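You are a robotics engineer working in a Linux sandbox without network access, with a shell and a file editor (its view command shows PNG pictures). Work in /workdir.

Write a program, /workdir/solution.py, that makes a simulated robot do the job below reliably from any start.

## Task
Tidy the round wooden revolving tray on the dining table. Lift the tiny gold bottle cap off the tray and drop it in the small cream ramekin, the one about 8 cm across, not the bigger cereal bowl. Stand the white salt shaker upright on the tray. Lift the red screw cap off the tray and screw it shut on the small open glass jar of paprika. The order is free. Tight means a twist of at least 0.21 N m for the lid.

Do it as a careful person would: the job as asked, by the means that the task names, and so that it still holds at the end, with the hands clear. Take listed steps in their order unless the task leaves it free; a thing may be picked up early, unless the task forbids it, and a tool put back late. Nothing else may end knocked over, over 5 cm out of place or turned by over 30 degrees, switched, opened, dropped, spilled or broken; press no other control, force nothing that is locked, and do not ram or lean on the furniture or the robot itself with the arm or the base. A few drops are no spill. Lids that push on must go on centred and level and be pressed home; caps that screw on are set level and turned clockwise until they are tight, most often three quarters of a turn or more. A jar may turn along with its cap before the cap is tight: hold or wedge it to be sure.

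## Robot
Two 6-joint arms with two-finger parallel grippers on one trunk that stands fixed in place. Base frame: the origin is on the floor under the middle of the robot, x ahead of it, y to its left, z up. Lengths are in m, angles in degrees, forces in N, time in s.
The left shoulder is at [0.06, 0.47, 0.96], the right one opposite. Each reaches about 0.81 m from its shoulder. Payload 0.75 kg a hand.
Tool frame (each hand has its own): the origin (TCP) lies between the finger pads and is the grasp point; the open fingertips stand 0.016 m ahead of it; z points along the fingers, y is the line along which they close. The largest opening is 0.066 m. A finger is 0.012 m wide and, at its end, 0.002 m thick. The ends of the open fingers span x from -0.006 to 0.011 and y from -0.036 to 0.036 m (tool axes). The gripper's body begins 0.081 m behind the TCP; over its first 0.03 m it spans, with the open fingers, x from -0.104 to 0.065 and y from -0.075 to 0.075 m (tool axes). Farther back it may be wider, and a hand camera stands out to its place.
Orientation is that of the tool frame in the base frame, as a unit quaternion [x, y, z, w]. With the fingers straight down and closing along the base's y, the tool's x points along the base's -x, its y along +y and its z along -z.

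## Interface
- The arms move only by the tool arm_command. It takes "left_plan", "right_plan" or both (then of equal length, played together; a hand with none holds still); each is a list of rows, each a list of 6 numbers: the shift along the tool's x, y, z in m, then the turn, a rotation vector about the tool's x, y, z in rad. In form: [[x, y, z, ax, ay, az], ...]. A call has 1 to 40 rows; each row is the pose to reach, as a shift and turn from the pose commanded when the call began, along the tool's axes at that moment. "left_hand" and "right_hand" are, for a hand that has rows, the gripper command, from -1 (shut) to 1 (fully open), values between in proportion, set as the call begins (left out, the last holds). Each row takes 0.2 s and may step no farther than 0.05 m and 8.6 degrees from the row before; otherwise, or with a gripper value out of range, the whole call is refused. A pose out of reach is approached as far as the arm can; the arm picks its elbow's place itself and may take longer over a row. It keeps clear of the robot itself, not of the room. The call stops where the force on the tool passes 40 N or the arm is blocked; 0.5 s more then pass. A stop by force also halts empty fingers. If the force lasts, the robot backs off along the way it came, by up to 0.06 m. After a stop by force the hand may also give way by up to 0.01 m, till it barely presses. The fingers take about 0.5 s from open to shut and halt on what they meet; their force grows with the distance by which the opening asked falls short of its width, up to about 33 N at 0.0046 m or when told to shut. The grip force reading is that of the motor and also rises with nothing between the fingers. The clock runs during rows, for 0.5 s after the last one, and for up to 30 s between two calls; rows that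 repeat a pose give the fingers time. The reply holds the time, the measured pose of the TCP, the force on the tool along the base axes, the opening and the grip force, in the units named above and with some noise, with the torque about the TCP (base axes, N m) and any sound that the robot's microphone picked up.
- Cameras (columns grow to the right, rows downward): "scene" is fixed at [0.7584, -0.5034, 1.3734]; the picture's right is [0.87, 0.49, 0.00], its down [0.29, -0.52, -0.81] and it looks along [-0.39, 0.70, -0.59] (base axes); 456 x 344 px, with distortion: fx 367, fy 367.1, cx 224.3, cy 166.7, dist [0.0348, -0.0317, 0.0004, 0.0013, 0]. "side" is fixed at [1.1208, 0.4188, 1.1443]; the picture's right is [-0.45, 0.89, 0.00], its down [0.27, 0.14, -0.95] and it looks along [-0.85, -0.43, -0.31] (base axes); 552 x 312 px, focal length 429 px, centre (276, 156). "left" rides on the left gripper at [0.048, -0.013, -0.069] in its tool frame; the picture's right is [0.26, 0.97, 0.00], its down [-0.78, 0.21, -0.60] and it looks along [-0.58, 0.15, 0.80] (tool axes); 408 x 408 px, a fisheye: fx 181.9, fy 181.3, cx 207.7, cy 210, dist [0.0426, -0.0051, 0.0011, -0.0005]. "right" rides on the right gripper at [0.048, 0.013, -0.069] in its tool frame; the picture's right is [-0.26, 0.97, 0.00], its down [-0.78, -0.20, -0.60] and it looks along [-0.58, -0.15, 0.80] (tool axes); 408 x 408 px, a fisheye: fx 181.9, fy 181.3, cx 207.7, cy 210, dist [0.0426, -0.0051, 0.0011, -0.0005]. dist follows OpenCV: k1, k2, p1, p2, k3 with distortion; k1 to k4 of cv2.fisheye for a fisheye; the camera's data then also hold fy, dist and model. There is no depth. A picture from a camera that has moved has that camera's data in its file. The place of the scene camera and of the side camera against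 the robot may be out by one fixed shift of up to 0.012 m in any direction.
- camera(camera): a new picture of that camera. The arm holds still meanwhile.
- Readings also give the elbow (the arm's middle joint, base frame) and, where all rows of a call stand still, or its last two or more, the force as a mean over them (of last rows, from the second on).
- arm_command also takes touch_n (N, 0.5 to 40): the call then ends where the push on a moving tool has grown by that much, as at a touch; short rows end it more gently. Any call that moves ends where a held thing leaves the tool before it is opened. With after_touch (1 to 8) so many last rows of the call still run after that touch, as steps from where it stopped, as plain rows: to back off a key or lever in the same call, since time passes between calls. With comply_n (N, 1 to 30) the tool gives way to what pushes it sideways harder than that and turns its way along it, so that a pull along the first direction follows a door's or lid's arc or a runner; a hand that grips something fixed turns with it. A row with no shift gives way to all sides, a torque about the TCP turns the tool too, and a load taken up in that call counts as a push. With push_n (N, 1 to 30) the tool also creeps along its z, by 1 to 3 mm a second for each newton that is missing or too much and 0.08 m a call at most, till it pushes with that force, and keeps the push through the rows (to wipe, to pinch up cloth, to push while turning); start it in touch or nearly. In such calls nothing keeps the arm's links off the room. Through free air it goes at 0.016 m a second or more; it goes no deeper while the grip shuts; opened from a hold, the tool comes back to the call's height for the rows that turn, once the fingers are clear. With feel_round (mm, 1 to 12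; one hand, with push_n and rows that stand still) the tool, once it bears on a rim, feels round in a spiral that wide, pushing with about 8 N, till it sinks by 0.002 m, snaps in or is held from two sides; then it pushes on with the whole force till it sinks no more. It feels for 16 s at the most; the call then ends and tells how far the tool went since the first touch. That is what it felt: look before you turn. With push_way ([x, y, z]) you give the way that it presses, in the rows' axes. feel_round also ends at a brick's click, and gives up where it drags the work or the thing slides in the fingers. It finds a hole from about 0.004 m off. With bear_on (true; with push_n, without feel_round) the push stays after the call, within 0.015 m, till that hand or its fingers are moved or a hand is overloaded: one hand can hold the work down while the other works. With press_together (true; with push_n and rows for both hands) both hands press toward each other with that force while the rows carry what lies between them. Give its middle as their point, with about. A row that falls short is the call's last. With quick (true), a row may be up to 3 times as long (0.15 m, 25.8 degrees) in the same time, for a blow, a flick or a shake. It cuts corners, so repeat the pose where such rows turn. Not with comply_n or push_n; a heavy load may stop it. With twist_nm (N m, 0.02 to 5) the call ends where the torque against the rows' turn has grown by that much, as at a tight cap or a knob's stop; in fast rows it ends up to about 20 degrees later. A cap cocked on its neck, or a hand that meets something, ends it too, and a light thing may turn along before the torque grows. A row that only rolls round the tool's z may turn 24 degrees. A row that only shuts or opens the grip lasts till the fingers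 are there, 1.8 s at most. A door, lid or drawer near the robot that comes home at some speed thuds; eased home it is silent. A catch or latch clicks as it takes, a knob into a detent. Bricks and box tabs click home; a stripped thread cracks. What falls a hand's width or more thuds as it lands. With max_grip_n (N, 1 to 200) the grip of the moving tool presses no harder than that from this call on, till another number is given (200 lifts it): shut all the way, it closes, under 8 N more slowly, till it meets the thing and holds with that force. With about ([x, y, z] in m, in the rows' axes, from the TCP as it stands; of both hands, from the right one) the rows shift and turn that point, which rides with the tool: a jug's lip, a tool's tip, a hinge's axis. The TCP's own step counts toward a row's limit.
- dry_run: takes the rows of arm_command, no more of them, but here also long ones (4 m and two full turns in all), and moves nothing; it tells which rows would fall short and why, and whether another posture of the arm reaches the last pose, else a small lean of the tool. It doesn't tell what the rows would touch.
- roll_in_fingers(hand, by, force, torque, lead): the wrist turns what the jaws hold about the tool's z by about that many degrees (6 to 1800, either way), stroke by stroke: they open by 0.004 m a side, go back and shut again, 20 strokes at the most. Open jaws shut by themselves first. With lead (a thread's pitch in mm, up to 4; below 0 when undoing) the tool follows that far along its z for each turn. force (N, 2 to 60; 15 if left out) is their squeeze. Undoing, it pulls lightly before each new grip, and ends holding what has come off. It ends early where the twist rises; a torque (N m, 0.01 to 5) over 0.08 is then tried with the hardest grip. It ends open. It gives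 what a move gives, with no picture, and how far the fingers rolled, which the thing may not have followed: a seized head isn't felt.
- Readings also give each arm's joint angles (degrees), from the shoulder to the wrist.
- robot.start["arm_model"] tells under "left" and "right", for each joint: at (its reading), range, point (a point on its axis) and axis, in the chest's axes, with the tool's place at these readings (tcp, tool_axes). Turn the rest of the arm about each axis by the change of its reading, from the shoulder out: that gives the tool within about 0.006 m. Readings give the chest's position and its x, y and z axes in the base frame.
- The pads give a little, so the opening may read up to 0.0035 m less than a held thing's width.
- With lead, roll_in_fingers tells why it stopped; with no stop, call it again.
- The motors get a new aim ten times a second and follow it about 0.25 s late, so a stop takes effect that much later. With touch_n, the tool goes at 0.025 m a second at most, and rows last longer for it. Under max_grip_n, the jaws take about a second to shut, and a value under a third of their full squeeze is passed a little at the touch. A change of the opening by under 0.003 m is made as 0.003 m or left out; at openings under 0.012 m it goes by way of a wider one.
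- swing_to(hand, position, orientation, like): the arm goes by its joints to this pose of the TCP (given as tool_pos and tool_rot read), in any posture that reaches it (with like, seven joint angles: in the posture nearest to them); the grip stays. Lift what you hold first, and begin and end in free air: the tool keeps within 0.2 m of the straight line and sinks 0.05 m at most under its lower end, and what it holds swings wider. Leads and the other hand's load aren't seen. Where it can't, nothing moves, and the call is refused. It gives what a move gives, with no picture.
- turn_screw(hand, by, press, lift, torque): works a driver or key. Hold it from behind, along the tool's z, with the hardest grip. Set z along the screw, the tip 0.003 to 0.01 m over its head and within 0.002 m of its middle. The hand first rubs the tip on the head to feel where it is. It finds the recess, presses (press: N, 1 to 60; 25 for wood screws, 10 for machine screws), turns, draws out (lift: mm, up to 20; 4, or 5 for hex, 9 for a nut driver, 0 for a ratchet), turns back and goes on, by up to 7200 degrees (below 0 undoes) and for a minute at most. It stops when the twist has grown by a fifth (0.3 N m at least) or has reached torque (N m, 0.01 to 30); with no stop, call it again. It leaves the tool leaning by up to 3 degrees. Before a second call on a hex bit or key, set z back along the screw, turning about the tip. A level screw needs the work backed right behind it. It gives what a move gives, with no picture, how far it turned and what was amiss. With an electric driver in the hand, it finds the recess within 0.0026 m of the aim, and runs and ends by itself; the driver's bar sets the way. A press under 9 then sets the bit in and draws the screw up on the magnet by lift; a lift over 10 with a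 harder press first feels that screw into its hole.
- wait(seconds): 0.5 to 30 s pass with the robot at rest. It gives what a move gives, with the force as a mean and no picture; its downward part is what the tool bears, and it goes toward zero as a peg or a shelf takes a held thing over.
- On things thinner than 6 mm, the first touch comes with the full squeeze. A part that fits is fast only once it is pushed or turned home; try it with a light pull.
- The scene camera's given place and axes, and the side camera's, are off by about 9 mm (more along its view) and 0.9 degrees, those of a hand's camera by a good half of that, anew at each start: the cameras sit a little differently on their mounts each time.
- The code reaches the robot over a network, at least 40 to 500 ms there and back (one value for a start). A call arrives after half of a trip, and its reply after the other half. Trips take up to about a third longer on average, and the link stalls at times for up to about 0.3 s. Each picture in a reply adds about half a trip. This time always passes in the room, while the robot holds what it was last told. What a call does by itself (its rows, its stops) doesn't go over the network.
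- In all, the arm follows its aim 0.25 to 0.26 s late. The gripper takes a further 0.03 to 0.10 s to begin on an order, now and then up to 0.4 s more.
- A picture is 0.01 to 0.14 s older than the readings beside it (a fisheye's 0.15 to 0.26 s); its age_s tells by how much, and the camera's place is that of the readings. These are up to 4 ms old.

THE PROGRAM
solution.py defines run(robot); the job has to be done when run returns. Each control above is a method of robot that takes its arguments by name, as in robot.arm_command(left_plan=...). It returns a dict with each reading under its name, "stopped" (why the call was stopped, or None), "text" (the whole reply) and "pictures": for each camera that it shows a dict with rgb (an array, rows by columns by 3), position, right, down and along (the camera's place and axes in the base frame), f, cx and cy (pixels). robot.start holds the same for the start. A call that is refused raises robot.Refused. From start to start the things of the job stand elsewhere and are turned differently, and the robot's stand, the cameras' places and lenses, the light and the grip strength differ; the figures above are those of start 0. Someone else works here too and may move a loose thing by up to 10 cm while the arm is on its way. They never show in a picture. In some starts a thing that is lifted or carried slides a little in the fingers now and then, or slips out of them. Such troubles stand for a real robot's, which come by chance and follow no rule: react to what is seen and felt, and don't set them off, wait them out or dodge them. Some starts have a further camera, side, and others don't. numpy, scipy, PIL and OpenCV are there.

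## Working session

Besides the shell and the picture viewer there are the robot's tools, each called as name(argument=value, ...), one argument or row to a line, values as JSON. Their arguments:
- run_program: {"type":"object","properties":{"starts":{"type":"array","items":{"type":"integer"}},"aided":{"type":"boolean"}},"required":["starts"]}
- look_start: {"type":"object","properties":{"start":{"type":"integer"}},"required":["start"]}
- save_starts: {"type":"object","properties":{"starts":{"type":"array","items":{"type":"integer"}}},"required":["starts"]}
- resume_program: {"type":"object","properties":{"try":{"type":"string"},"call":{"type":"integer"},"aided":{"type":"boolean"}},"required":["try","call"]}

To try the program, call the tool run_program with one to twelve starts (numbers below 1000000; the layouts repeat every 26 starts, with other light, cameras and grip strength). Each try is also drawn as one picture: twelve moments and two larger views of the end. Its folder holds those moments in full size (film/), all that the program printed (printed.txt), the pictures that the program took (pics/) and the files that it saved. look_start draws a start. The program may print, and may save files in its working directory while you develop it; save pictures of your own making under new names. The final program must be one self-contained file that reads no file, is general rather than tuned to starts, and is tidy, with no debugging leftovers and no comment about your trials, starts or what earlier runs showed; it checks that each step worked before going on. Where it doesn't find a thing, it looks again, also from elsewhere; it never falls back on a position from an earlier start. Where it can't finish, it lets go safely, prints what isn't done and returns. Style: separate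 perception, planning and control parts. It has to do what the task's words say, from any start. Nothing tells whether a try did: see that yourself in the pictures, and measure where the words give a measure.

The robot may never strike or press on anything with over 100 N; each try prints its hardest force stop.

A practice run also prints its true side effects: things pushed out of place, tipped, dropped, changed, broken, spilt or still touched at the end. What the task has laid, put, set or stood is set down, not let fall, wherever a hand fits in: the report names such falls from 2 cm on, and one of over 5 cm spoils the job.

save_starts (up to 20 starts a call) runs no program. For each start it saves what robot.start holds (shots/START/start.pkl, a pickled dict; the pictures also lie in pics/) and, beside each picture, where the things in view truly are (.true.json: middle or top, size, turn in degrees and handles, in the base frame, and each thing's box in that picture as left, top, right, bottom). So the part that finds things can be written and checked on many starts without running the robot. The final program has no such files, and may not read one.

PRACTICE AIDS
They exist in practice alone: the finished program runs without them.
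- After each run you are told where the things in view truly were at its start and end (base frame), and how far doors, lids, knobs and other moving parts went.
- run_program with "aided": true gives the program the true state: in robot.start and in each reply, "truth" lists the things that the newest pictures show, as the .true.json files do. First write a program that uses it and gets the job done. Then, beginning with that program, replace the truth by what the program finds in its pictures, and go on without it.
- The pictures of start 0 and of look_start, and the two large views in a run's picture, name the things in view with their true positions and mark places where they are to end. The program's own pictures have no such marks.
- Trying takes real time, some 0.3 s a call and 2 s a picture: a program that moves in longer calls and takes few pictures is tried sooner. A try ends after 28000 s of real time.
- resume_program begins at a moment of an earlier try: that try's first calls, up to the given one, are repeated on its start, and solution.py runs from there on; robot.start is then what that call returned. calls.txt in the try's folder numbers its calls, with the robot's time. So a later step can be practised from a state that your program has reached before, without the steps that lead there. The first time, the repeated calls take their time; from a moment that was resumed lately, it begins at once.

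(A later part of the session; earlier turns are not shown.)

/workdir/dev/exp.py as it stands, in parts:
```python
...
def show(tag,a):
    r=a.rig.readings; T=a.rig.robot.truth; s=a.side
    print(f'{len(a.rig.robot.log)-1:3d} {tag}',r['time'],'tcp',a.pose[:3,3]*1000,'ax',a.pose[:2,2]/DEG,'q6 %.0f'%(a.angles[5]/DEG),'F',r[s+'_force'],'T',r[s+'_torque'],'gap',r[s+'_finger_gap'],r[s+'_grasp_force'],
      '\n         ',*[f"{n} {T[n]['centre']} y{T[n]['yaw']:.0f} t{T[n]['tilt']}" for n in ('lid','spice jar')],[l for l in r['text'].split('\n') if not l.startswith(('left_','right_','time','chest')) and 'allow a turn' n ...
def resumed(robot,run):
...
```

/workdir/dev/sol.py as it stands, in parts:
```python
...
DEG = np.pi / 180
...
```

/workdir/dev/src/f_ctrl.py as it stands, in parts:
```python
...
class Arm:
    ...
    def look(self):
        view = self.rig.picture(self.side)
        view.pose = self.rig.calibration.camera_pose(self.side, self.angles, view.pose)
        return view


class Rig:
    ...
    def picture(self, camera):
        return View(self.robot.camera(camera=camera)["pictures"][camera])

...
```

```bash
cd /workdir; ls; ls dev dev/src runs; cat dev/build.sh; wc -l dev/src/*; cat dev/src/a_head.py dev/src/b_geom.py
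```

```text
dev
pics
runs
shots
solution.py
start0
dev:
__pycache__
build.sh
epi.py
errfit.py
exp.py
geo.py
kin0.py
lag.py
lag2.py
lib0.py
mont.py
rec.py
s1.png
s2.png
sfm.py
sfm_005_start1.pkl
sfm_005_start28.pkl
sfm_005_start7.pkl
sheet.py
sol.py
src
summary.py

dev/src:
a_head.py
b_geom.py
c_cam.py
e_plan.py
f_ctrl.py

runs:
003_start9
004_start9
005_start1
005_start28
005_start7
006_start22
007_start6
007_start7
008_start8
009_start8
#!/bin/bash
cd /workdir/dev; cat src/*.py > sol.py; python3 -c "import sol"
   20 dev/src/a_head.py
   96 dev/src/b_geom.py
  143 dev/src/c_cam.py
   47 dev/src/e_plan.py
  139 dev/src/f_ctrl.py
  445 total
"""Tidy the revolving tray: bottle cap into the ramekin, red cap onto the jar, salt shaker onto the tray.

Lengths are in metres and angles in radians. Poses are 4 x 4 matrices in the table frame: the
robot's base frame, raised so that the table top is z = 0.
"""
import itertools

import cv2
import numpy as np
from scipy.spatial.transform import Rotation

SIDES = ("left", "right")
UP = np.array([0.0, 0.0, 1.0])
DEG = np.pi / 180


class Trouble(Exception):
    """A step could not be done."""


# ======================================================================================
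# Geometry
# ======================================================================================

def unit(v):
    return v / np.maximum(np.linalg.norm(v, axis=-1, keepdims=True), 1e-12)


def wrap(angle):
    return (angle + np.pi) % (2 * np.pi) - np.pi


def turn(rotvec):
    return cv2.Rodrigues(np.asarray(rotvec, float))[0]


def rotvec_of(matrix):
    return Rotation.from_matrix(matrix).as_rotvec()


def make_pose(position, rotation=np.eye(3)):
    pose = np.eye(4)
    pose[:3, :3], pose[:3, 3] = rotation, position
    return pose


def inverse(pose):
    return make_pose(-pose[:3, :3].T @ pose[:3, 3], pose[:3, :3].T)


def carry(pose, points):
    return np.asarray(points, float) @ pose[:3, :3].T + pose[:3, 3]


def raised(pose, height):
    return make_pose(height * UP) @ pose


def swivel(pivot, rotvec):
    """The motion that turns by rotvec about the point pivot."""
    rotation = turn(rotvec)
    return make_pose(pivot - rotation @ pivot, rotation)


def between(start, end):
    """The shift and rotation vector, along the table frame's axes, from one pose to another."""
    return np.r_[end[:3, 3] - start[:3, 3], rotvec_of(end[:3, :3] @ start[:3, :3].T)]


def nudged(pose, step):
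    return make_pose(pose[:3, 3] + step[:3], turn(step[3:]) @ pose[:3, :3])


def from_axes(axes):
    """The rotation nearest to three rounded axes."""
    u, _, vt = np.linalg.svd(np.array(axes, float).T)
    return u @ vt


class Chain:
    """The kinematics of one arm, in the base frame."""

    def __init__(self, model, chest):
        real = [i for i, axis in enumerate(model["axis"]) if any(axis)]
        self.index = real
        self.rest = np.array(model["at"])[real] * DEG
        self.limits = np.array(model["range"])[real] * DEG
        self.points = np.array(model["point"])[real] + chest
        self.axes = unit(np.array(model["axis"])[real])
        self.tool = make_pose(np.array(model["tcp"]) + chest, from_axes(model["tool_axes"]))
        self.shoulder = self.points[1]
        self.hand_length = np.linalg.norm(self.tool[:3, 3] - self.points[4])
        self.span = np.linalg.norm(np.diff(self.points[[1, 2, 4]], axis=0), axis=1).sum()

    def forward(self, angles):
        """The tool's pose, the joints' places and the joints' axes."""
        motion, points, axes = np.eye(4), [], []
        for point, axis, angle in zip(self.points, self.axes, angles - self.rest):
            points.append(carry(motion, point))
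            axes.append(motion[:3, :3] @ axis)
            motion = motion @ swivel(point, axis * angle)
        return motion @ self.tool, np.array(points), np.array(axes)

    def solve(self, pose, angles):
        """The joint angles near the given ones that bring the tool to pose."""
        for _ in range(40):
            tool, points, axes = self.forward(angles)
            error = between(tool, pose)
            if np.abs(error).max() < 1e-5:
                break
            jacobian = np.vstack([np.cross(axes, tool[:3, 3] - points).T, axes.T])
            step = np.linalg.solve(jacobian.T @ jacobian + 1e-5 * np.eye(6), jacobian.T @ error)
            angles = angles + step / max(1.0, np.abs(step).max() / 0.3)
        return angles
```

```bash
cd /workdir; cat dev/src/c_cam.py dev/src/e_plan.py
```

```text
# ======================================================================================
# Perception: cameras and calibration
# ======================================================================================

class View:
    """A picture with its camera's lens and place."""

    def __init__(self, picture):
        self.rgb = np.ascontiguousarray(picture["rgb"])
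        self.pose = make_pose(picture["position"], from_axes([picture[k] for k in ("right", "down", "along")]))
        self.focal = np.array([picture["f"], picture.get("fy", picture["f"])], float)
        self.centre = np.array([picture["cx"], picture["cy"]], float)
        self.fisheye = picture.get("model") == "fisheye"
        self.dist = np.array(picture.get("dist", np.zeros(5)), float)

    @property
    def eye(self):
        return self.pose[:3, 3]

    def _bend(self, angle):
        return 1 + sum(k * angle ** (2 * i + 2) for i, k in enumerate(self.dist))

    def project(self, points):
        local = (np.asarray(points, float) - self.eye) @ self.pose[:3, :3]
        if self.fisheye:
            radius = np.hypot(local[..., 0], local[..., 1]) + 1e-12
            angle = np.minimum(np.arctan2(radius, local[..., 2]), 1.6)
            flat = local[..., :2] * (angle * self._bend(angle) / radius)[..., None]
        else:
            k1, k2, p1, p2, k3 = self.dist
            x, y = np.moveaxis(np.clip(local[..., :2] / np.maximum(local[..., 2:], 1e-6), -1.2, 1.2), -1, 0)
            r2 = x * x + y * y
            gain = 1 + r2 * (k1 + r2 * (k2 + r2 * k3))
            flat = np.stack([x * gain + 2 * p1 * x * y + p2 * (r2 + 2 * x * x),
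                             y * gain + p1 * (r2 + 2 * y * y) + 2 * p2 * x * y], -1)
        return flat * self.focal + self.centre

    def bearings(self, pixels):
        """Unit rays through the pixels of a hand camera, along the camera's own axes."""
        flat = (np.asarray(pixels, float) - self.centre) / self.focal
        angle = bent = np.linalg.norm(flat, axis=-1, keepdims=True) + 1e-12
        for _ in range(8):
            angle = bent / self._bend(angle)
        return np.concatenate([flat * np.sin(angle) / bent, np.cos(angle)], -1)


class Calibration:
    """What the readings get wrong: each joint's zero, each hand camera's mount, the table's height.

    Features matched between the hand cameras' pictures must be seen along rays that meet, and
    those on the table top must meet in one level plane.
    """

    SPREAD = np.r_[np.tile([2 * DEG] * 6 + [0.004] * 3 + [0.35 * DEG] * 3, 2), 0.01]
    USUAL_TABLE_HEIGHT = 0.75

    def __init__(self, chains):
        self.chains = chains
        self.values = np.zeros(len(self.SPREAD))

    def _of(self, side):
        return self.values[12 * SIDES.index(side):][:12]

    @property
    def to_table(self):
        return make_pose(-(self.USUAL_TABLE_HEIGHT + self.values[-1]) * UP)

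    def zeros(self, side):
        return self._of(side)[:6]

    def tool_pose(self, side, angles):
        return self.to_table @ self.chains[side].forward(angles + self.zeros(side))[0]

    def camera_pose(self, side, angles, read_pose):
        mount = inverse(self.chains[side].forward(angles)[0]) @ read_pose
        return self.tool_pose(side, angles) @ nudged(mount, self._of(side)[6:])

    def fit(self, shots):
        """Fits to shots, a list of (side, joint angles, view as read); gives the agreeing matches' count."""
        features = [self._features(view) for _, _, view in shots]
        for gate, scales in ((0.2, (0.06, 0.04, 0.02, 0.01, 0.006, 0.004, 0.003)), (0.02, (0.003,) + (0.002,) * 5)):
            matches = self._match(features, self._poses(shots), gate)
            for scale in scales:
                self._improve(shots, matches, scale, with_table=gate < 0.1)
        return int((np.abs(self._misfit(shots, matches)[0]) < 0.004).sum())

    def _poses(self, shots):
        return np.array([self.camera_pose(side, angles, view.pose) for side, angles, view in shots])

    @staticmethod
    def _features(view):
        lit = (cv2.medianBlur(view.rgb.max(2), 9) > 60).astype(np.uint8)
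        sift = cv2.SIFT_create(1200, contrastThreshold=0.008, edgeThreshold=8, enable_precise_upscale=True)
        points, looks = sift.detectAndCompute(cv2.cvtColor(view.rgb, cv2.COLOR_RGB2GRAY),
                                              cv2.erode(lit, np.ones((7, 7), np.uint8)))
        if len(points) < 2:
            return np.zeros((0, 3)), np.zeros((0, 128))
        return view.bearings([p.pt for p in points]), np.sqrt(looks / looks.sum(1, keepdims=True))

    @staticmethod
    def _match(features, poses, gate):
        found = [np.zeros((0, 8))]
        for i, j in itertools.combinations(range(len(poses)), 2):
            (rays_i, looks_i), (rays_j, looks_j) = features[i], features[j]
            if not (len(rays_i) and len(rays_j)):
                continue
            planes = unit(np.cross(rays_i @ poses[i, :3, :3].T, poses[j, :3, 3] - poses[i, :3, 3]))
            unlike = np.sqrt(np.maximum(0, 2 - 2 * looks_i @ looks_j.T))
            unlike[np.abs(planes @ poses[j, :3, :3] @ rays_j.T) > gate] = 9
            best, second = np.partition(unlike, 1, axis=1)[:, :2].T
            mate = unlike.argmin(1)
            keep = (best < 0.8 * second) & (best < 0.45) & (unlike.argmin(0)[mate] == np.arange(len(mate)))
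            keep &= np.linalg.norm(rays_i - rays_j[mate], axis=1) > 0.02    # else it rides with the hand
            found.append(np.c_[np.tile([i, j], (keep.sum(), 1)), rays_i[keep], rays_j[mate[keep]]])
        return np.vstack(found)

    def _misfit(self, shots, matches):
        """For each match, as angles: by how much its rays miss each other, and miss on the table top."""
        poses = self._poses(shots)
        first, second = poses[matches[:, 0].astype(int)], poses[matches[:, 1].astype(int)]
        u = np.einsum("nij,nj->ni", first[:, :3, :3], matches[:, 2:5])
        v = np.einsum("nij,nj->ni", second[:, :3, :3], matches[:, 5:8])
        base = second[:, :3, 3] - first[:, :3, 3]
        across_u, across_v = np.cross(base, u), np.cross(base, v)
        miss = (across_u * v).sum(1) / np.sqrt((across_u ** 2 + across_v ** 2).sum(1) + 1e-12)
        on_table = u * (first[:, 2, 3] / np.maximum(-u[:, 2], 1e-3))[:, None]
        along = (np.cross(unit(on_table - base), v) * unit(across_u)).sum(1) / 2
        return miss, np.where((u[:, 2] < -0.5) & (v[:, 2] < -0.5), along, 1.0)

    def _improve(self, shots, matches, scale, with_table):
        misfit = np.concatenate(self._misfit(shots, matches))
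        weight = 1 / (1 + (misfit / scale) ** 2) ** 2
        weight[len(matches):] *= weight[:len(matches)] * with_table
        weight /= (3 * scale) ** 2
        slopes = np.zeros((len(misfit), len(self.values)))
        for k in range(len(self.values)):
            self.values[k] += 1e-6
            slopes[:, k] = (np.concatenate(self._misfit(shots, matches)) - misfit) / 1e-6
            self.values[k] -= 1e-6
        normal = slopes.T @ (slopes * weight[:, None]) + np.diag(self.SPREAD ** -2)
        self.values -= np.linalg.solve(normal, slopes.T @ (weight * misfit) + self.values / self.SPREAD ** 2)


# ======================================================================================
# Planning
# ======================================================================================

def heading(arm, point):
    """The direction from the arm's shoulder to a point, seen from above."""
    return np.arctan2(*(np.asarray(point)[:2] - arm.shoulder[:2])[::-1])


def hand_pose(arm, point, tilt=0.0, roll=0.0, lean=0.0):
    """The tool at point, fingers down, tilted away from the shoulder, leant aside and rolled."""
    rotation = turn(heading(arm, point) * UP) @ turn([lean, 0, 0]) @ turn([0, np.pi - tilt, 0]) @ turn(roll * UP)
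    return make_pose(point, rotation)


def wrist(arm, pose):
    return pose[:3, 3] - arm.chain.hand_length * pose[:3, 2]


def arc(arm, start, end):
    """Poses from start to end along an arc round the shoulder, which keeps the way within reach."""
    ends = []
    for pose in (start, end):
        place = wrist(arm, pose)
        ends.append(swivel(arm.shoulder, -heading(arm, place) * UP) @ make_pose(place, pose[:3, :3]))
    first, sweep = heading(arm, wrist(arm, start)), heading(arm, wrist(arm, end)) - heading(arm, wrist(arm, start))
    step = between(*ends)
    radius = max(np.linalg.norm((pose[:3, 3] - arm.shoulder)[:2]) for pose in (start, end))
    length = np.hypot(np.linalg.norm(step[:3]), sweep * radius)
    count = int(max(length / arm.ROW_SHIFT, np.linalg.norm(step[3:] + sweep * UP) / arm.ROW_TURN)) + 1
    to_tool = make_pose(arm.chain.hand_length * UP)
    return [swivel(arm.shoulder, (first + sweep * t) * UP) @ nudged(ends[0], step * t) @ to_tool
            for t in np.arange(1, count + 1) / count]


# Where the left hand takes its first pictures: x, y, z, tilt, roll, lean. The right hand mirrors it.
SURVEY = ((0.30, 0.28, 0.27, 0, 0, 0), (0.34, 0.16, 0.22, 0, 50, 0), (0.42, 0.17, 0.26, -12, -35, 0),
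          (0.53, 0.24, 0.24, 0, 15, 0), (0.58, 0.30, 0.27, 12, 80, 0), (0.52, 0.38, 0.30, 0, 35, -18),
          (0.42, 0.34, 0.33, -20, -20, 12), (0.31, 0.40, 0.30, 0, 70, 0), (0.31, 0.47, 0.33, 0, 0, 0))


def survey_pose(arm, stop):
    x, y, z, tilt, roll, lean = stop
    mirror = 1 if arm.side == "left" else -1
    return hand_pose(arm, np.array([x, mirror * y, z]), tilt * DEG, mirror * roll * DEG, mirror * lean * DEG)
```

```bash
cd /workdir; cat dev/src/f_ctrl.py dev/exp.py dev/rec.py solution.py
```

```text
# ======================================================================================
# Control
# ======================================================================================

class Arm:
    """One arm, spoken to in true poses."""

    FULL_GAP = 0.066
    ROW_SHIFT, ROW_TURN = 0.04, 8 * DEG

    def __init__(self, rig, side):
        self.rig, self.side = rig, side
        self.chain = rig.calibration.chains[side]
        self.aim = self._read_pose()    # the pose last commanded, as the motors reckon it
        self.trim = np.zeros(6)         # what is added to a command to make up for sag and friction

    def _reading(self, name):
        return np.array(self.rig.readings[f"{self.side}_{name}"], float)

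    def _read_pose(self):
        return make_pose(self._reading("tool_pos"), Rotation.from_quat(self._reading("tool_rot")).as_matrix())

    @property
    def angles(self):
        return self.chain.solve(self._read_pose(), self._reading("joint angles")[self.chain.index] * DEG)

    @property
    def pose(self):
        return self.rig.calibration.tool_pose(self.side, self.angles)

    @property
    def shoulder(self):
        return carry(self.rig.calibration.to_table, self.chain.shoulder)

    @property
    def gap(self):
        return float(self._reading("finger_gap"))

    @property
    def force(self):
        return self._reading("force")

    def resume(self):
        """Takes the command up again from where the arm stands."""
        self.aim, self.trim = self._read_pose(), np.zeros(6)

    def swing(self, pose):
        """Goes to pose joint by joint with the elbow bent upward, also out of a full stretch."""
        target = inverse(self.rig.calibration.to_table) @ pose
        angles = self.chain.solve(target, np.r_[self.angles[0], 0, 90 * DEG, 0, 90 * DEG, 0])
        like = np.zeros(7)
        like[self.chain.index] = angles / DEG
        self.rig.readings.update(self.rig.robot.swing_to(
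            hand=self.side, position=target[:3, 3].tolist(), like=like.tolist(),
            orientation=Rotation.from_matrix(target[:3, :3]).as_quat().tolist()))
        self.aim, self.trim = target, np.zeros(6)

    def commands(self, poses):
        """The motor poses that bring the tool through these true poses."""
        calibration, result = self.rig.calibration, []
        zeros = calibration.zeros(self.side)
        angles = self.angles + zeros
        for pose in poses:
            angles = self.chain.solve(inverse(calibration.to_table) @ pose, angles)
            result.append(nudged(self.chain.forward(angles - zeros)[0], self.trim))
        return result

    def spaced(self, commands, shift=ROW_SHIFT):
        """The commands with more in between, so that no row is too long."""
        result, last = [], self.aim
        for command in commands:
            step = between(last, command)
            count = int(max(np.linalg.norm(step[:3]) / (1.2 * shift), np.linalg.norm(step[3:]) / (1.06 * self.ROW_TURN))) + 1
            result += [nudged(last, step * (k + 1) / count) for k in range(count)]
            last = command
        return result

    def rows(self, commands):
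        steps = [inverse(self.aim) @ command for command in commands]
        return [np.r_[step[:3, 3], rotvec_of(step[:3, :3])].tolist() for step in steps]

    def follow(self, poses, shift=ROW_SHIFT, **options):
        """Goes through the poses; gives the reason why it was stopped, if it was."""
        return self.rig.play({self: self.spaced(self.commands(poses), shift)}, **options)

    def settle(self, pose, within=0.001, tries=4):
        """Corrects the command until the tool truly stands at pose, in free air."""
        for _ in range(tries):
            error = between(self.pose, pose)
            if np.linalg.norm(error[:3] * (1, 1, 0.5)) < within and np.linalg.norm(error[3:]) < 8 * within:
                return
            self.trim += 0.8 * error
            self.follow([pose])

    def grip(self, gap, **options):
        """Opens or shuts the fingers to gap while the arm stands."""
        options[f"{self.side}_hand"] = float(np.clip(2 * gap / self.FULL_GAP - 1, -1, 1))
        self.rig.play({self: [self.aim] * 2}, **options)

    def look(self):
        view = self.rig.picture(self.side)
        view.pose = self.rig.calibration.camera_pose(self.side, self.angles, view.pose)
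        return view


class Rig:
    """The robot: its readings, its calibration and its two arms."""

    CHUNK = 20

    def __init__(self, robot):
        self.robot = robot
        self.readings = dict(robot.start)
        chest = np.array(robot.start["chest position"])
        self.calibration = Calibration({side: Chain(robot.start["arm_model"][side], chest) for side in SIDES})
        self.arms = {side: Arm(self, side) for side in SIDES}

    def picture(self, camera):
        return View(self.robot.camera(camera=camera)["pictures"][camera])

    def play(self, commands, **options):
        """Plays lists of motor poses, one for each arm that is to move; gives the reason for a stop."""
        count = max(map(len, commands.values()))
        commands = {arm: poses + poses[-1:] * (count - len(poses)) for arm, poses in commands.items()}
        for first in range(0, count, self.CHUNK):
            parts = {arm: poses[first:first + self.CHUNK] for arm, poses in commands.items()}
            reply = self.robot.arm_command(**{f"{arm.side}_plan": arm.rows(part) for arm, part in parts.items()}, **options)
            self.readings.update(reply)
            short = next((key for key in reply if "out of reach" in key), None)
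            stop = reply["stopped"] or short
            for arm, part in parts.items():
                arm.aim = part[-1]
                if stop:
                    arm.resume()
            if stop:
                return stop
        return None


import sys,time,pickle,os
from sol import *
from rec import Rec
np.set_printoptions(precision=2,suppress=True,linewidth=200)
def tilt_for(arm,p):
    for t in range(0,75,3):
        if np.linalg.norm(wrist(arm,hand_pose(arm,p,t*DEG))-arm.shoulder)<0.585: return t*DEG
def survey(rig):
    shots=[]
    for a in rig.arms.values():
        if a.angles[2]<30*DEG: a.swing(survey_pose(a,SURVEY[0]))
    for stop in SURVEY:
        rig.play({a:a.spaced(a.commands(arc(a,a.pose,survey_pose(a,stop))+[survey_pose(a,stop)])) for a in rig.arms.values()})
        for s,a in rig.arms.items(): shots.append((s,a.angles,rig.picture(s)))
    t=time.time(); n=rig.calibration.fit(shots); v=rig.calibration.values
    print('calib',n,round(time.time()-t,1),'call',len(rig.robot.log)-1,'table',v[-1]*1000)
    for k in (0,12): print(v[k:k+6]/DEG,v[k+6:k+9]*1000,v[k+9:k+12]/DEG)
    return shots
def red_blob(view,c,z):
    g=np.arange(-0.04,0.04,0.0005); G=np.stack(list(np.meshgrid(g+c[0],g+c[1]))+[np.full((len(g),)*2,z)],-1)
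    uv=view.project(G).astype(np.float32); im=cv2.remap(view.rgb,uv[...,0],uv[...,1],1); h=cv2.cvtColor(im,cv2.COLOR_RGB2HSV)
    m=((h[...,0]<6)|(h[...,0]>170))&(h[...,1]>50); return G[m].mean(0)
def tp(robot,n): return np.array(robot.truth[n]['centre'])-[0,0,0.75]
def go(a,P): a.follow(arc(a,a.pose,P)+[P])
def show(tag,a):
    r=a.rig.readings; T=a.rig.robot.truth; s=a.side
    print(f'{len(a.rig.robot.log)-1:3d} {tag}',r['time'],'tcp',a.pose[:3,3]*1000,'ax',a.pose[:2,2]/DEG,'q6 %.0f'%(a.angles[5]/DEG),'F',r[s+'_force'],'T',r[s+'_torque'],'gap',r[s+'_finger_gap'],r[s+'_grasp_force'],
      '\n         ',*[f"{n} {T[n]['centre']} y{T[n]['yaw']:.0f} t{T[n]['tilt']}" for n in ('lid','spice jar')],[l for l in r['text'].split('\n') if not l.startswith(('left_','right_','time','chest')) and 'allow a turn' not in l])
def resumed(robot,run):
    D=pickle.load(open(f'/workdir/runs/{run}/log.pkl','rb')); st=dict(D['log'][0][2]); 
    robot=Rec(robot); new=robot.start; 
    for n,kw,r in D['log']:
        if r.get('time',0)>new.get('time',1e9)+1e-6: break
        st.update(r); robot.seen(r)
    st.update(new); st['arm_model']=D['log'][0][2]['arm_model']; st['chest position']=D['log'][0][2]['chest position']; robot.start=st; robot.seen(new); robot.log=[('start',{},st)]
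    rig=Rig(robot); rig.calibration.values=D['values']; return robot,rig,D
import pickle
class Rec:
    """dev only: logs every call and reply"""
    def __init__(s,robot): s.r=robot; s.start=robot.start; s.Refused=robot.Refused; s.log=[('start',{},robot.start)]; s.truth={}; s.seen(robot.start); s.verbose=False
    def seen(s,r):
        for t in r.get('truth') or []: s.truth[t['name']]=t
    def __getattr__(s,n):
        f=getattr(s.r,n)
        def g(**kw):
            r=f(**kw); s.log.append((n,kw,r)); s.seen(r)
            if r.get('stopped') or any('reach' in k for k in r): print('   [call %d] %s %s'%(len(s.log)-1,r.get('stopped'),[(k,v) for k,v in r.items() if 'reach' in k]))
            return r
        return g
    def save(s,**kw): pickle.dump(dict(log=s.log,**kw),open('log.pkl','wb'))
import sys; sys.path.insert(0,'/workdir/dev')
from exp import *
def run(robot):
    robot,rig,D=resumed(robot,'008_start8'); a=rig.arms['left']; show('start',a)
    def cmd(rows,**kw):
        r=robot.arm_command(left_plan=rows,**kw); rig.readings.update(r); return r
    roll=lambda deg,n: [[0,0,0,0,0,deg*DEG*(k+1)/n] for k in range(n)]
    cmd(roll(-160,8)); show('back',a)
    for k in range(7):
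        cmd([[0,0,0.004,0,0,0]]); show('down',a)
    a.look()
    for k in range(10):
        cmd(roll(32,2),twist_nm=0.3); show('turn',a)
    a.look(); rig.picture('side')
    print(robot.truth['lid'])
```

```bash
cd /workdir; ls runs/009_start8 runs/008_start8; cat runs/009_start8/printed.txt | tail -50
```

```text
runs/008_start8:
calls.txt
film
film.png
log.pkl
pics
printed.txt
solution.py

runs/009_start8:
calls.txt
film
film.png
pics
printed.txt
solution.py
  0 start 60.5 tcp [256.93 177.38 124.94] ax [0.04 0.  ] q6 0 F [-2.5, 3.4, 3.5] T [-0.2, -0.26, 0.0] gap 0.0379 33.0 
          lid [0.257, 0.174, 0.867] y31 t0 spice jar [0.256, 0.174, 0.8] y153 t0 ['taken']
  1 back 62.8 tcp [256.34 177.28 124.05] ax [-0.04  0.27] q6 160 F [-1.3, 2.5, 2.0] T [-0.25, -0.11, 0.04] gap 0.0379 33.3 
          lid [0.256, 0.175, 0.866] y-170 t0 spice jar [0.256, 0.174, 0.8] y153 t0 []
  2 down 63.6 tcp [256.53 176.88 122.35] ax [-0.04  0.27] q6 161 F [1.8, -0.4, 6.1] T [0.24, 0.24, -0.03] gap 0.0379 33.0 
          lid [0.256, 0.175, 0.865] y-169 t0 spice jar [0.256, 0.174, 0.8] y153 t0 []
  3 down 64.5 tcp [256.6  176.49 118.34] ax [-0.03  0.1 ] q6 160 F [0.9, -1.8, 6.1] T [0.24, 0.21, 0.02] gap 0.0379 32.9 
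          lid [0.256, 0.175, 0.861] y-169 t0 spice jar [0.256, 0.174, 0.8] y153 t0 []
  4 down 65.3 tcp [256.58 176.8  114.36] ax [-0.05  0.26] q6 161 F [1.0, -1.3, 5.9] T [0.25, 0.21, 0.0] gap 0.0379 32.6 
          lid [0.256, 0.175, 0.857] y-169 t0 spice jar [0.256, 0.174, 0.8] y153 t0 []
  5 down 66.1 tcp [256.55 176.91 109.56] ax [-0.06  0.26] q6 161 F [1.5, -1.5, 5.5] T [0.24, 0.2, -0.01] gap 0.0379 32.7 
          lid [0.256, 0.175, 0.852] y-169 t0 spice jar [0.256, 0.174, 0.8] y153 t0 []
  6 down 66.9 tcp [256.43 177.02 106.47] ax [-0.06  0.26] q6 161 F [0.7, -0.9, 6.5] T [0.29, 0.21, -0.01] gap 0.0379 32.8 
          lid [0.256, 0.175, 0.849] y-169 t0 spice jar [0.256, 0.176, 0.8] y153 t1 []
  7 down 67.8 tcp [256.62 176.72 105.47] ax [-0.06  0.26] q6 161 F [0.3, 0.9, 18.6] T [0.54, 0.44, -0.01] gap 0.0379 33.5 
          lid [0.256, 0.175, 0.848] y-169 t1 spice jar [0.256, 0.175, 0.8] y153 t1 []
  8 down 68.6 tcp [257.42 174.72 105.44] ax [ 0.27 -0.44] q6 161 F [-1.1, 0.4, 24.8] T [0.54, 0.49, -0.12] gap 0.038 32.8 
          lid [0.257, 0.173, 0.848] y-169 t2 spice jar [0.256, 0.174, 0.801] y153 t2 []
 10 turn 69.9 tcp [258.71 172.92 105.12] ax [ 0.61 -0.96] q6 129 F [0.7, -1.4, 21.1] T [0.24, 0.44, 0.1] gap 0.038 33.2 
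          lid [0.258, 0.171, 0.848] y160 t3 spice jar [0.259, 0.172, 0.801] y138 t3 []
 11 turn 71.0 tcp [258.5  172.52 104.91] ax [ 0.4  -1.19] q6 97 F [-0.4, -0.2, 17.0] T [-0.16, 0.03, 0.02] gap 0.038 32.5 
          lid [0.258, 0.17, 0.848] y127 t3 spice jar [0.26, 0.171, 0.801] y126 t3 []
 12 turn 72.0 tcp [258.81 173.22 104.72] ax [ 0.64 -0.92] q6 66 F [-0.2, 2.0, 16.1] T [-0.04, 0.11, 0.11] gap 0.0379 33.0 
          lid [0.259, 0.171, 0.847] y96 t2 spice jar [0.261, 0.171, 0.801] y121 t2 []
 13 turn 73.0 tcp [258.7  173.42 104.42] ax [ 0.51 -0.98] q6 33 F [0.4, 1.4, 16.3] T [-0.08, 0.14, 0.1] gap 0.0379 33.2 
          lid [0.259, 0.171, 0.847] y63 t2 spice jar [0.26, 0.17, 0.801] y115 t2 []
 14 turn 74.0 tcp [259.19 173.53 103.72] ax [ 0.62 -1.1 ] q6 1 F [-0.7, 1.4, 15.3] T [-0.15, -0.06, 0.15] gap 0.0379 32.6 
          lid [0.259, 0.17, 0.847] y31 t2 spice jar [0.26, 0.169, 0.801] y112 t2 []
 15 turn 75.0 tcp [258.99 173.63 103.52] ax [ 0.57 -1.01] q6 -31 F [-0.6, 3.2, 12.2] T [-0.11, -0.11, 0.08] gap 0.0379 33.1 
          lid [0.258, 0.17, 0.846] y-1 t2 spice jar [0.259, 0.169, 0.801] y108 t2 []
 16 turn 76.1 tcp [258.5  173.33 103.22] ax [ 0.52 -0.96] q6 -63 F [-0.6, 1.0, 13.8] T [-0.11, -0.07, 0.11] gap 0.0379 33.2 
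          lid [0.258, 0.17, 0.846] y-33 t2 spice jar [0.258, 0.169, 0.801] y103 t2 []
 17 turn 77.1 tcp [258.5  173.12 102.92] ax [ 0.61 -0.99] q6 -95 F [0.1, 0.8, 13.6] T [-0.02, -0.05, 0.05] gap 0.0379 32.6 
          lid [0.258, 0.17, 0.846] y-65 t2 spice jar [0.258, 0.169, 0.801] y99 t2 []
 18 turn 78.1 tcp [258.19 173.03 102.72] ax [ 0.45 -1.09] q6 -127 F [0.3, -0.4, 12.6] T [-0.11, -0.09, 0.03] gap 0.0379 33.4 
          lid [0.257, 0.17, 0.845] y-97 t2 spice jar [0.257, 0.169, 0.8] y94 t2 []
 19 turn 79.2 tcp [257.19 173.02 102.32] ax [ 0.32 -1.02] q6 -159 F [-0.4, -1.5, 15.6] T [0.09, -0.09, 0.12] gap 0.038 33.3 
          lid [0.256, 0.171, 0.845] y-129 t1 spice jar [0.255, 0.17, 0.8] y80 t1 []
{'name': 'lid', 'centre': [0.256, 0.171, 0.845], 'size': [0.039, 0.039, 0.018], 'yaw': -129.0, 'tilt': 1, 'foot_top_z': [0.835, 0.855]}
```

```bash
cd /workdir; cat > solution.py <<'EOF'
import sys; sys.path.insert(0,'/workdir/dev')
from exp import *
def run(robot):
    robot,rig,D=resumed(robot,'008_start8'); a=rig.arms['left']; show('start',a)
    def cmd(rows,**kw):
        r=robot.arm_command(left_plan=rows,**kw); rig.readings.update(r); return r
    roll=lambda deg,n: [[0,0,0,0,0,deg*DEG*(k+1)/n] for k in range(n)]
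    cmd(roll(-160,8)); show('back',a)
    cmd([[0,0,0.016,0,0,0]]); show('down',a)
    cmd([[0,0,0,0,0,0]]*5,push_n=5); show('push',a)
    for k in range(5):
        cmd(roll(64,4),push_n=8,twist_nm=0.3); show('turn',a)
    a.look()
    cmd([[0,0,0,0,0,0]]*3,left_hand=0.7); show('open',a)
    cmd(roll(-320,16)); show('back',a)
    cmd([[0,0,0,0,0,0]]*3,left_hand=-1); show('shut',a)
    for k in range(10):
        r=cmd(roll(32,4),push_n=25,twist_nm=0.3); show('turn',a)
        if r['stopped']: break
    a.look(); rig.picture('side')
    cmd([[0,0,0,0,0,0]]*3,left_hand=0.7); show('open',a)
    cmd([[0,0,-0.04,0,0,0]]); show('up',a)
    print(robot.truth['lid'])
EOF
```

```text
(no output)
```

resume_program(
  try="runs/008_start8",
  call=59,
  aided=true,
)

```text
start 8: the program ran to its end; ended at 86 s after 18 calls; force stops 1, the hardest at 40 N; side effects: none; picture: runs/010_start8/film.png
truly, at the start (base frame, m): bottle cap middle [0.606, 0.175, 0.78], turned 36.0 degrees; ramekin middle [0.442, 0.327, 0.77], turned -34.0 degrees; salt shaker middle [0.635, -0.134, 0.791], turned -159.0 degrees; middle of the revolving tray top [0.54, 0.097, 0.777], turned 45.0 degrees; spice jar middle [0.256, 0.174, 0.8], turned 153.0 degrees; lid middle [0.455, 0.111, 0.786], turned 45.0 degrees; revolving tray top middle [0.54, 0.097, 0.772], turned to -0.0 degrees (shut 0.0, open 360.0); blue dish cloth middle [0.656, 0.403, 0.751], its own corners [[0.878, 0.412, 0.751], [0.655, 0.617, 0.752], [0.445, 0.396, 0.751], [0.669, 0.192, 0.751]], 100% lying open
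truly, at the end (base frame, m): bottle cap middle [0.606, 0.175, 0.78], turned 36.0 degrees; ramekin middle [0.442, 0.327, 0.77], turned -34.0 degrees; salt shaker middle [0.635, -0.134, 0.791], turned -159.0 degrees; middle of the revolving tray top [0.54, 0.097, 0.777], turned 45.0 degrees; spice jar middle [0.259, 0.163, 0.8], turned 32.0 degrees; lid middle [0.259, 0.163, 0.845], turned 172.0 degrees; revolving tray top middle [0.54, 0.097, 0.772], turned to 0.1 degrees (shut 0.0, open 360.0)
truly, parts that move: revolving tray top turns from 0 (shut) to 360 (open) degrees: -0 at the start, -0 to 0.1 on the way, 0.1 at the end
 y0 t0 spice jar [0.256, 0.172, 0.8] y131 t0 []
  7 turn 71.2 tcp [256.5  174.92 102.94] ax [ 0.13 -0.52] q6 -95 F [-1.6, 1.5, 15.9] T [0.25, 0.45, 0.13] gap 0.0379 33.5 
          lid [0.255, 0.172, 0.845] y-65 t1 spice jar [0.256, 0.172, 0.8] y127 t1 []
  8 turn 72.7 tcp [257.89 175.73 102.25] ax [ 0.38 -0.43] q6 -159 F [1.3, -2.5, 13.6] T [0.14, 0.19, 0.15] gap 0.0379 32.8 
          lid [0.257, 0.173, 0.845] y-129 t0 spice jar [0.257, 0.173, 0.8] y84 t0 []
 10 open 74.7 tcp [257.39 175.43 102.35] ax [ 0.35 -0.55] q6 -159 F [0.5, -3.2, 0.0] T [0.17, 0.01, 0.0] gap 0.0559 0.0 
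          lid [0.257, 0.173, 0.845] y-129 t0 spice jar [0.257, 0.173, 0.8] y84 t0 []
 11 back 78.6 tcp [255.66 177.74  97.38] ax [-0.14  0.16] q6 160 F [-2.2, 2.6, 2.6] T [-0.27, -0.17, 0.01] gap 0.0559 0.1 
          lid [0.257, 0.173, 0.845] y-129 t0 spice jar [0.257, 0.173, 0.8] y84 t0 []
 12 shut 80.0 tcp [255.76 177.84  97.29] ax [-0.07  0.25] q6 161 F [3.5, -1.3, 6.8] T [0.19, 0.31, 0.02] gap 0.0373 33.2 
          lid [0.256, 0.173, 0.845] y-129 t1 spice jar [0.256, 0.173, 0.8] y84 t1 []
 13 turn 81.4 tcp [259.84 169.43  95.88] ax [ 1.01 -2.09] q6 129 F [-1.4, 0.5, 30.1] T [0.48, 0.51, 0.14] gap 0.0374 33.1 
          lid [0.259, 0.164, 0.845] y-159 t0 spice jar [0.259, 0.164, 0.8] y53 t0 []
   [call 14] stopped in row 4 (left hand): the force on the tool passed its limit at 40 N (the readings are from after the stop); the commanded pose is now the measured one []
 14 turn 83.1 tcp [260.65 167.33  95.26] ax [ 1.51 -2.61] q6 100 F [2.0, -2.4, 1.6] T [0.25, 0.03, -0.1] gap 0.0374 32.9 
          lid [0.259, 0.163, 0.845] y172 t0 spice jar [0.259, 0.163, 0.8] y31 t0 ['stops so far: 1, the hardest at 40 N', 'stopped in row 4 (left hand): the force on the tool passed its limit at 40 N (the readings are from after the stop); the commanded pose is now the measured one']
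 17 open 85.0 tcp [260.24 167.13  95.26] ax [ 1.31 -2.69] q6 100 F [0.7, -2.4, 1.3] T [0.22, 0.08, -0.09] gap 0.0564 0.1 
          lid [0.259, 0.163, 0.845] y172 t0 spice jar [0.259, 0.163, 0.8] y32 t0 ['stops so far: 1, the hardest at 40 N']
 18 up 85.8 tcp [257.6  173.77 123.87] ax [ 0.54 -1.63] q6 100 F [0.2, -0.9, -8.5] T [-0.21, -0.1, -0.05] gap 0.0564 0.1 
          lid [0.259, 0.163, 0.845] y172 t0 spice jar [0.259, 0.163, 0.8] y32 t0 ['stops so far: 1, the hardest at 40 N']
{'name': 'lid', 'centre': [0.259, 0.163, 0.845], 'size': [0.039, 0.039, 0.018], 'yaw': 172.0, 'tilt': 0, 'foot_top_z': [0.836, 0.854]}
```

```bash
cd /workdir; cat runs/010_start8/printed.txt | cut -c1-200; cat runs/010_start8/calls.txt | tail -22 | cut -c1-200
```

```text
  0 start 60.5 tcp [256.93 177.38 124.94] ax [0.04 0.  ] q6 0 F [-2.5, 3.4, 3.5] T [-0.2, -0.26, 0.0] gap 0.0379 33.0 
          lid [0.257, 0.174, 0.867] y31 t0 spice jar [0.256, 0.174, 0.8] y153 t0 ['taken']
  1 back 62.8 tcp [256.24 177.58 124.15] ax [-0.14  0.34] q6 160 F [-2.9, 4.6, 1.6] T [-0.27, -0.12, 0.04] gap 0.0379 33.3 
          lid [0.256, 0.176, 0.866] y-170 t1 spice jar [0.256, 0.174, 0.8] y153 t0 []
  2 down 63.6 tcp [256.55 176.81 110.46] ax [0.06 0.03] q6 161 F [1.8, -1.2, 6.0] T [0.19, 0.23, 0.01] gap 0.0379 33.0 
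          lid [0.256, 0.175, 0.853] y-169 t0 spice jar [0.256, 0.174, 0.8] y153 t0 []
  3 push 65.2 tcp [256.31 176.92 105.36] ax [ 0.14 -0.05] q6 161 F [1.8, -1.9, 18.1] T [0.45, 0.39, -0.02] gap 0.0379 33.2 
          lid [0.256, 0.175, 0.848] y-169 t0 spice jar [0.256, 0.175, 0.8] y153 t0 []
  4 turn 66.7 tcp [256.7  175.62 104.84] ax [ 0.01 -0.48] q6 97 F [-2.4, 1.5, 16.3] T [0.49, 0.39, 0.02] gap 0.0379 33.5 
          lid [0.257, 0.173, 0.847] y128 t0 spice jar [0.257, 0.173, 0.8] y136 t0 []
  5 turn 68.1 tcp [256.5  175.42 104.25] ax [ 0.04 -0.41] q6 33 F [1.3, -1.7, 13.6] T [0.45, 0.43, 0.16] gap 0.038 33.2 
          lid [0.256, 0.173, 0.846] y64 t0 spice jar [0.257, 0.173, 0.8] y133 t0 []
  6 turn 69.5 tcp [256.6  175.12 103.44] ax [ 0.24 -0.53] q6 -30 F [0.6, -3.2, 18.1] T [0.46, 0.69, 0.1] gap 0.0379 33.5 
          lid [0.256, 0.172, 0.846] y0 t0 spice jar [0.256, 0.172, 0.8] y131 t0 []
  7 turn 71.2 tcp [256.5  174.92 102.94] ax [ 0.13 -0.52] q6 -95 F [-1.6, 1.5, 15.9] T [0.25, 0.45, 0.13] gap 0.0379 33.5 
          lid [0.255, 0.172, 0.845] y-65 t1 spice jar [0.256, 0.172, 0.8] y127 t1 []
  8 turn 72.7 tcp [257.89 175.73 102.25] ax [ 0.38 -0.43] q6 -159 F [1.3, -2.5, 13.6] T [0.14, 0.19, 0.15] gap 0.0379 32.8 
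          lid [0.257, 0.173, 0.845] y-129 t0 spice jar [0.257, 0.173, 0.8] y84 t0 []
 10 open 74.7 tcp [257.39 175.43 102.35] ax [ 0.35 -0.55] q6 -159 F [0.5, -3.2, 0.0] T [0.17, 0.01, 0.0] gap 0.0559 0.0 
          lid [0.257, 0.173, 0.845] y-129 t0 spice jar [0.257, 0.173, 0.8] y84 t0 []
 11 back 78.6 tcp [255.66 177.74  97.38] ax [-0.14  0.16] q6 160 F [-2.2, 2.6, 2.6] T [-0.27, -0.17, 0.01] gap 0.0559 0.1 
          lid [0.257, 0.173, 0.845] y-129 t0 spice jar [0.257, 0.173, 0.8] y84 t0 []
 12 shut 80.0 tcp [255.76 177.84  97.29] ax [-0.07  0.25] q6 161 F [3.5, -1.3, 6.8] T [0.19, 0.31, 0.02] gap 0.0373 33.2 
          lid [0.256, 0.173, 0.845] y-129 t1 spice jar [0.256, 0.173, 0.8] y84 t1 []
 13 turn 81.4 tcp [259.84 169.43  95.88] ax [ 1.01 -2.09] q6 129 F [-1.4, 0.5, 30.1] T [0.48, 0.51, 0.14] gap 0.0374 33.1 
          lid [0.259, 0.164, 0.845] y-159 t0 spice jar [0.259, 0.164, 0.8] y53 t0 []
   [call 14] stopped in row 4 (left hand): the force on the tool passed its limit at 40 N (the readings are from after the stop); the commanded pose is now the measured one []
 14 turn 83.1 tcp [260.65 167.33  95.26] ax [ 1.51 -2.61] q6 100 F [2.0, -2.4, 1.6] T [0.25, 0.03, -0.1] gap 0.0374 32.9 
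          lid [0.259, 0.163, 0.845] y172 t0 spice jar [0.259, 0.163, 0.8] y31 t0 ['stops so far: 1, the hardest at 40 N', 'stopped in row 4 (left hand): the force on the tool passed its limit at 40 N 
 17 open 85.0 tcp [260.24 167.13  95.26] ax [ 1.31 -2.69] q6 100 F [0.7, -2.4, 1.3] T [0.22, 0.08, -0.09] gap 0.0564 0.1 
          lid [0.259, 0.163, 0.845] y172 t0 spice jar [0.259, 0.163, 0.8] y32 t0 ['stops so far: 1, the hardest at 40 N']
 18 up 85.8 tcp [257.6  173.77 123.87] ax [ 0.54 -1.63] q6 100 F [0.2, -0.9, -8.5] T [-0.21, -0.1, -0.05] gap 0.0564 0.1 
          lid [0.259, 0.163, 0.845] y172 t0 spice jar [0.259, 0.163, 0.8] y32 t0 ['stops so far: 1, the hardest at 40 N']
{'name': 'lid', 'centre': [0.259, 0.163, 0.845], 'size': [0.039, 0.039, 0.018], 'yaw': 172.0, 'tilt': 0, 'foot_top_z': [0.836, 0.854]}
56 58.6 s arm_command
57 59.5 s arm_command
58 60.4 s arm_command
59 60.5 s camera
60 62.8 s arm_command
61 63.6 s arm_command
62 65.2 s arm_command
63 66.7 s arm_command
64 68.1 s arm_command
65 69.5 s arm_command
66 71.2 s arm_command
67 72.7 s arm_command
68 72.8 s camera
69 74.7 s arm_command
70 78.6 s arm_command
71 80.0 s arm_command
72 81.4 s arm_command
73 83.1 s arm_command
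74 83.3 s camera
75 83.5 s camera
76 85.0 s arm_command
77 85.8 s arm_command
```

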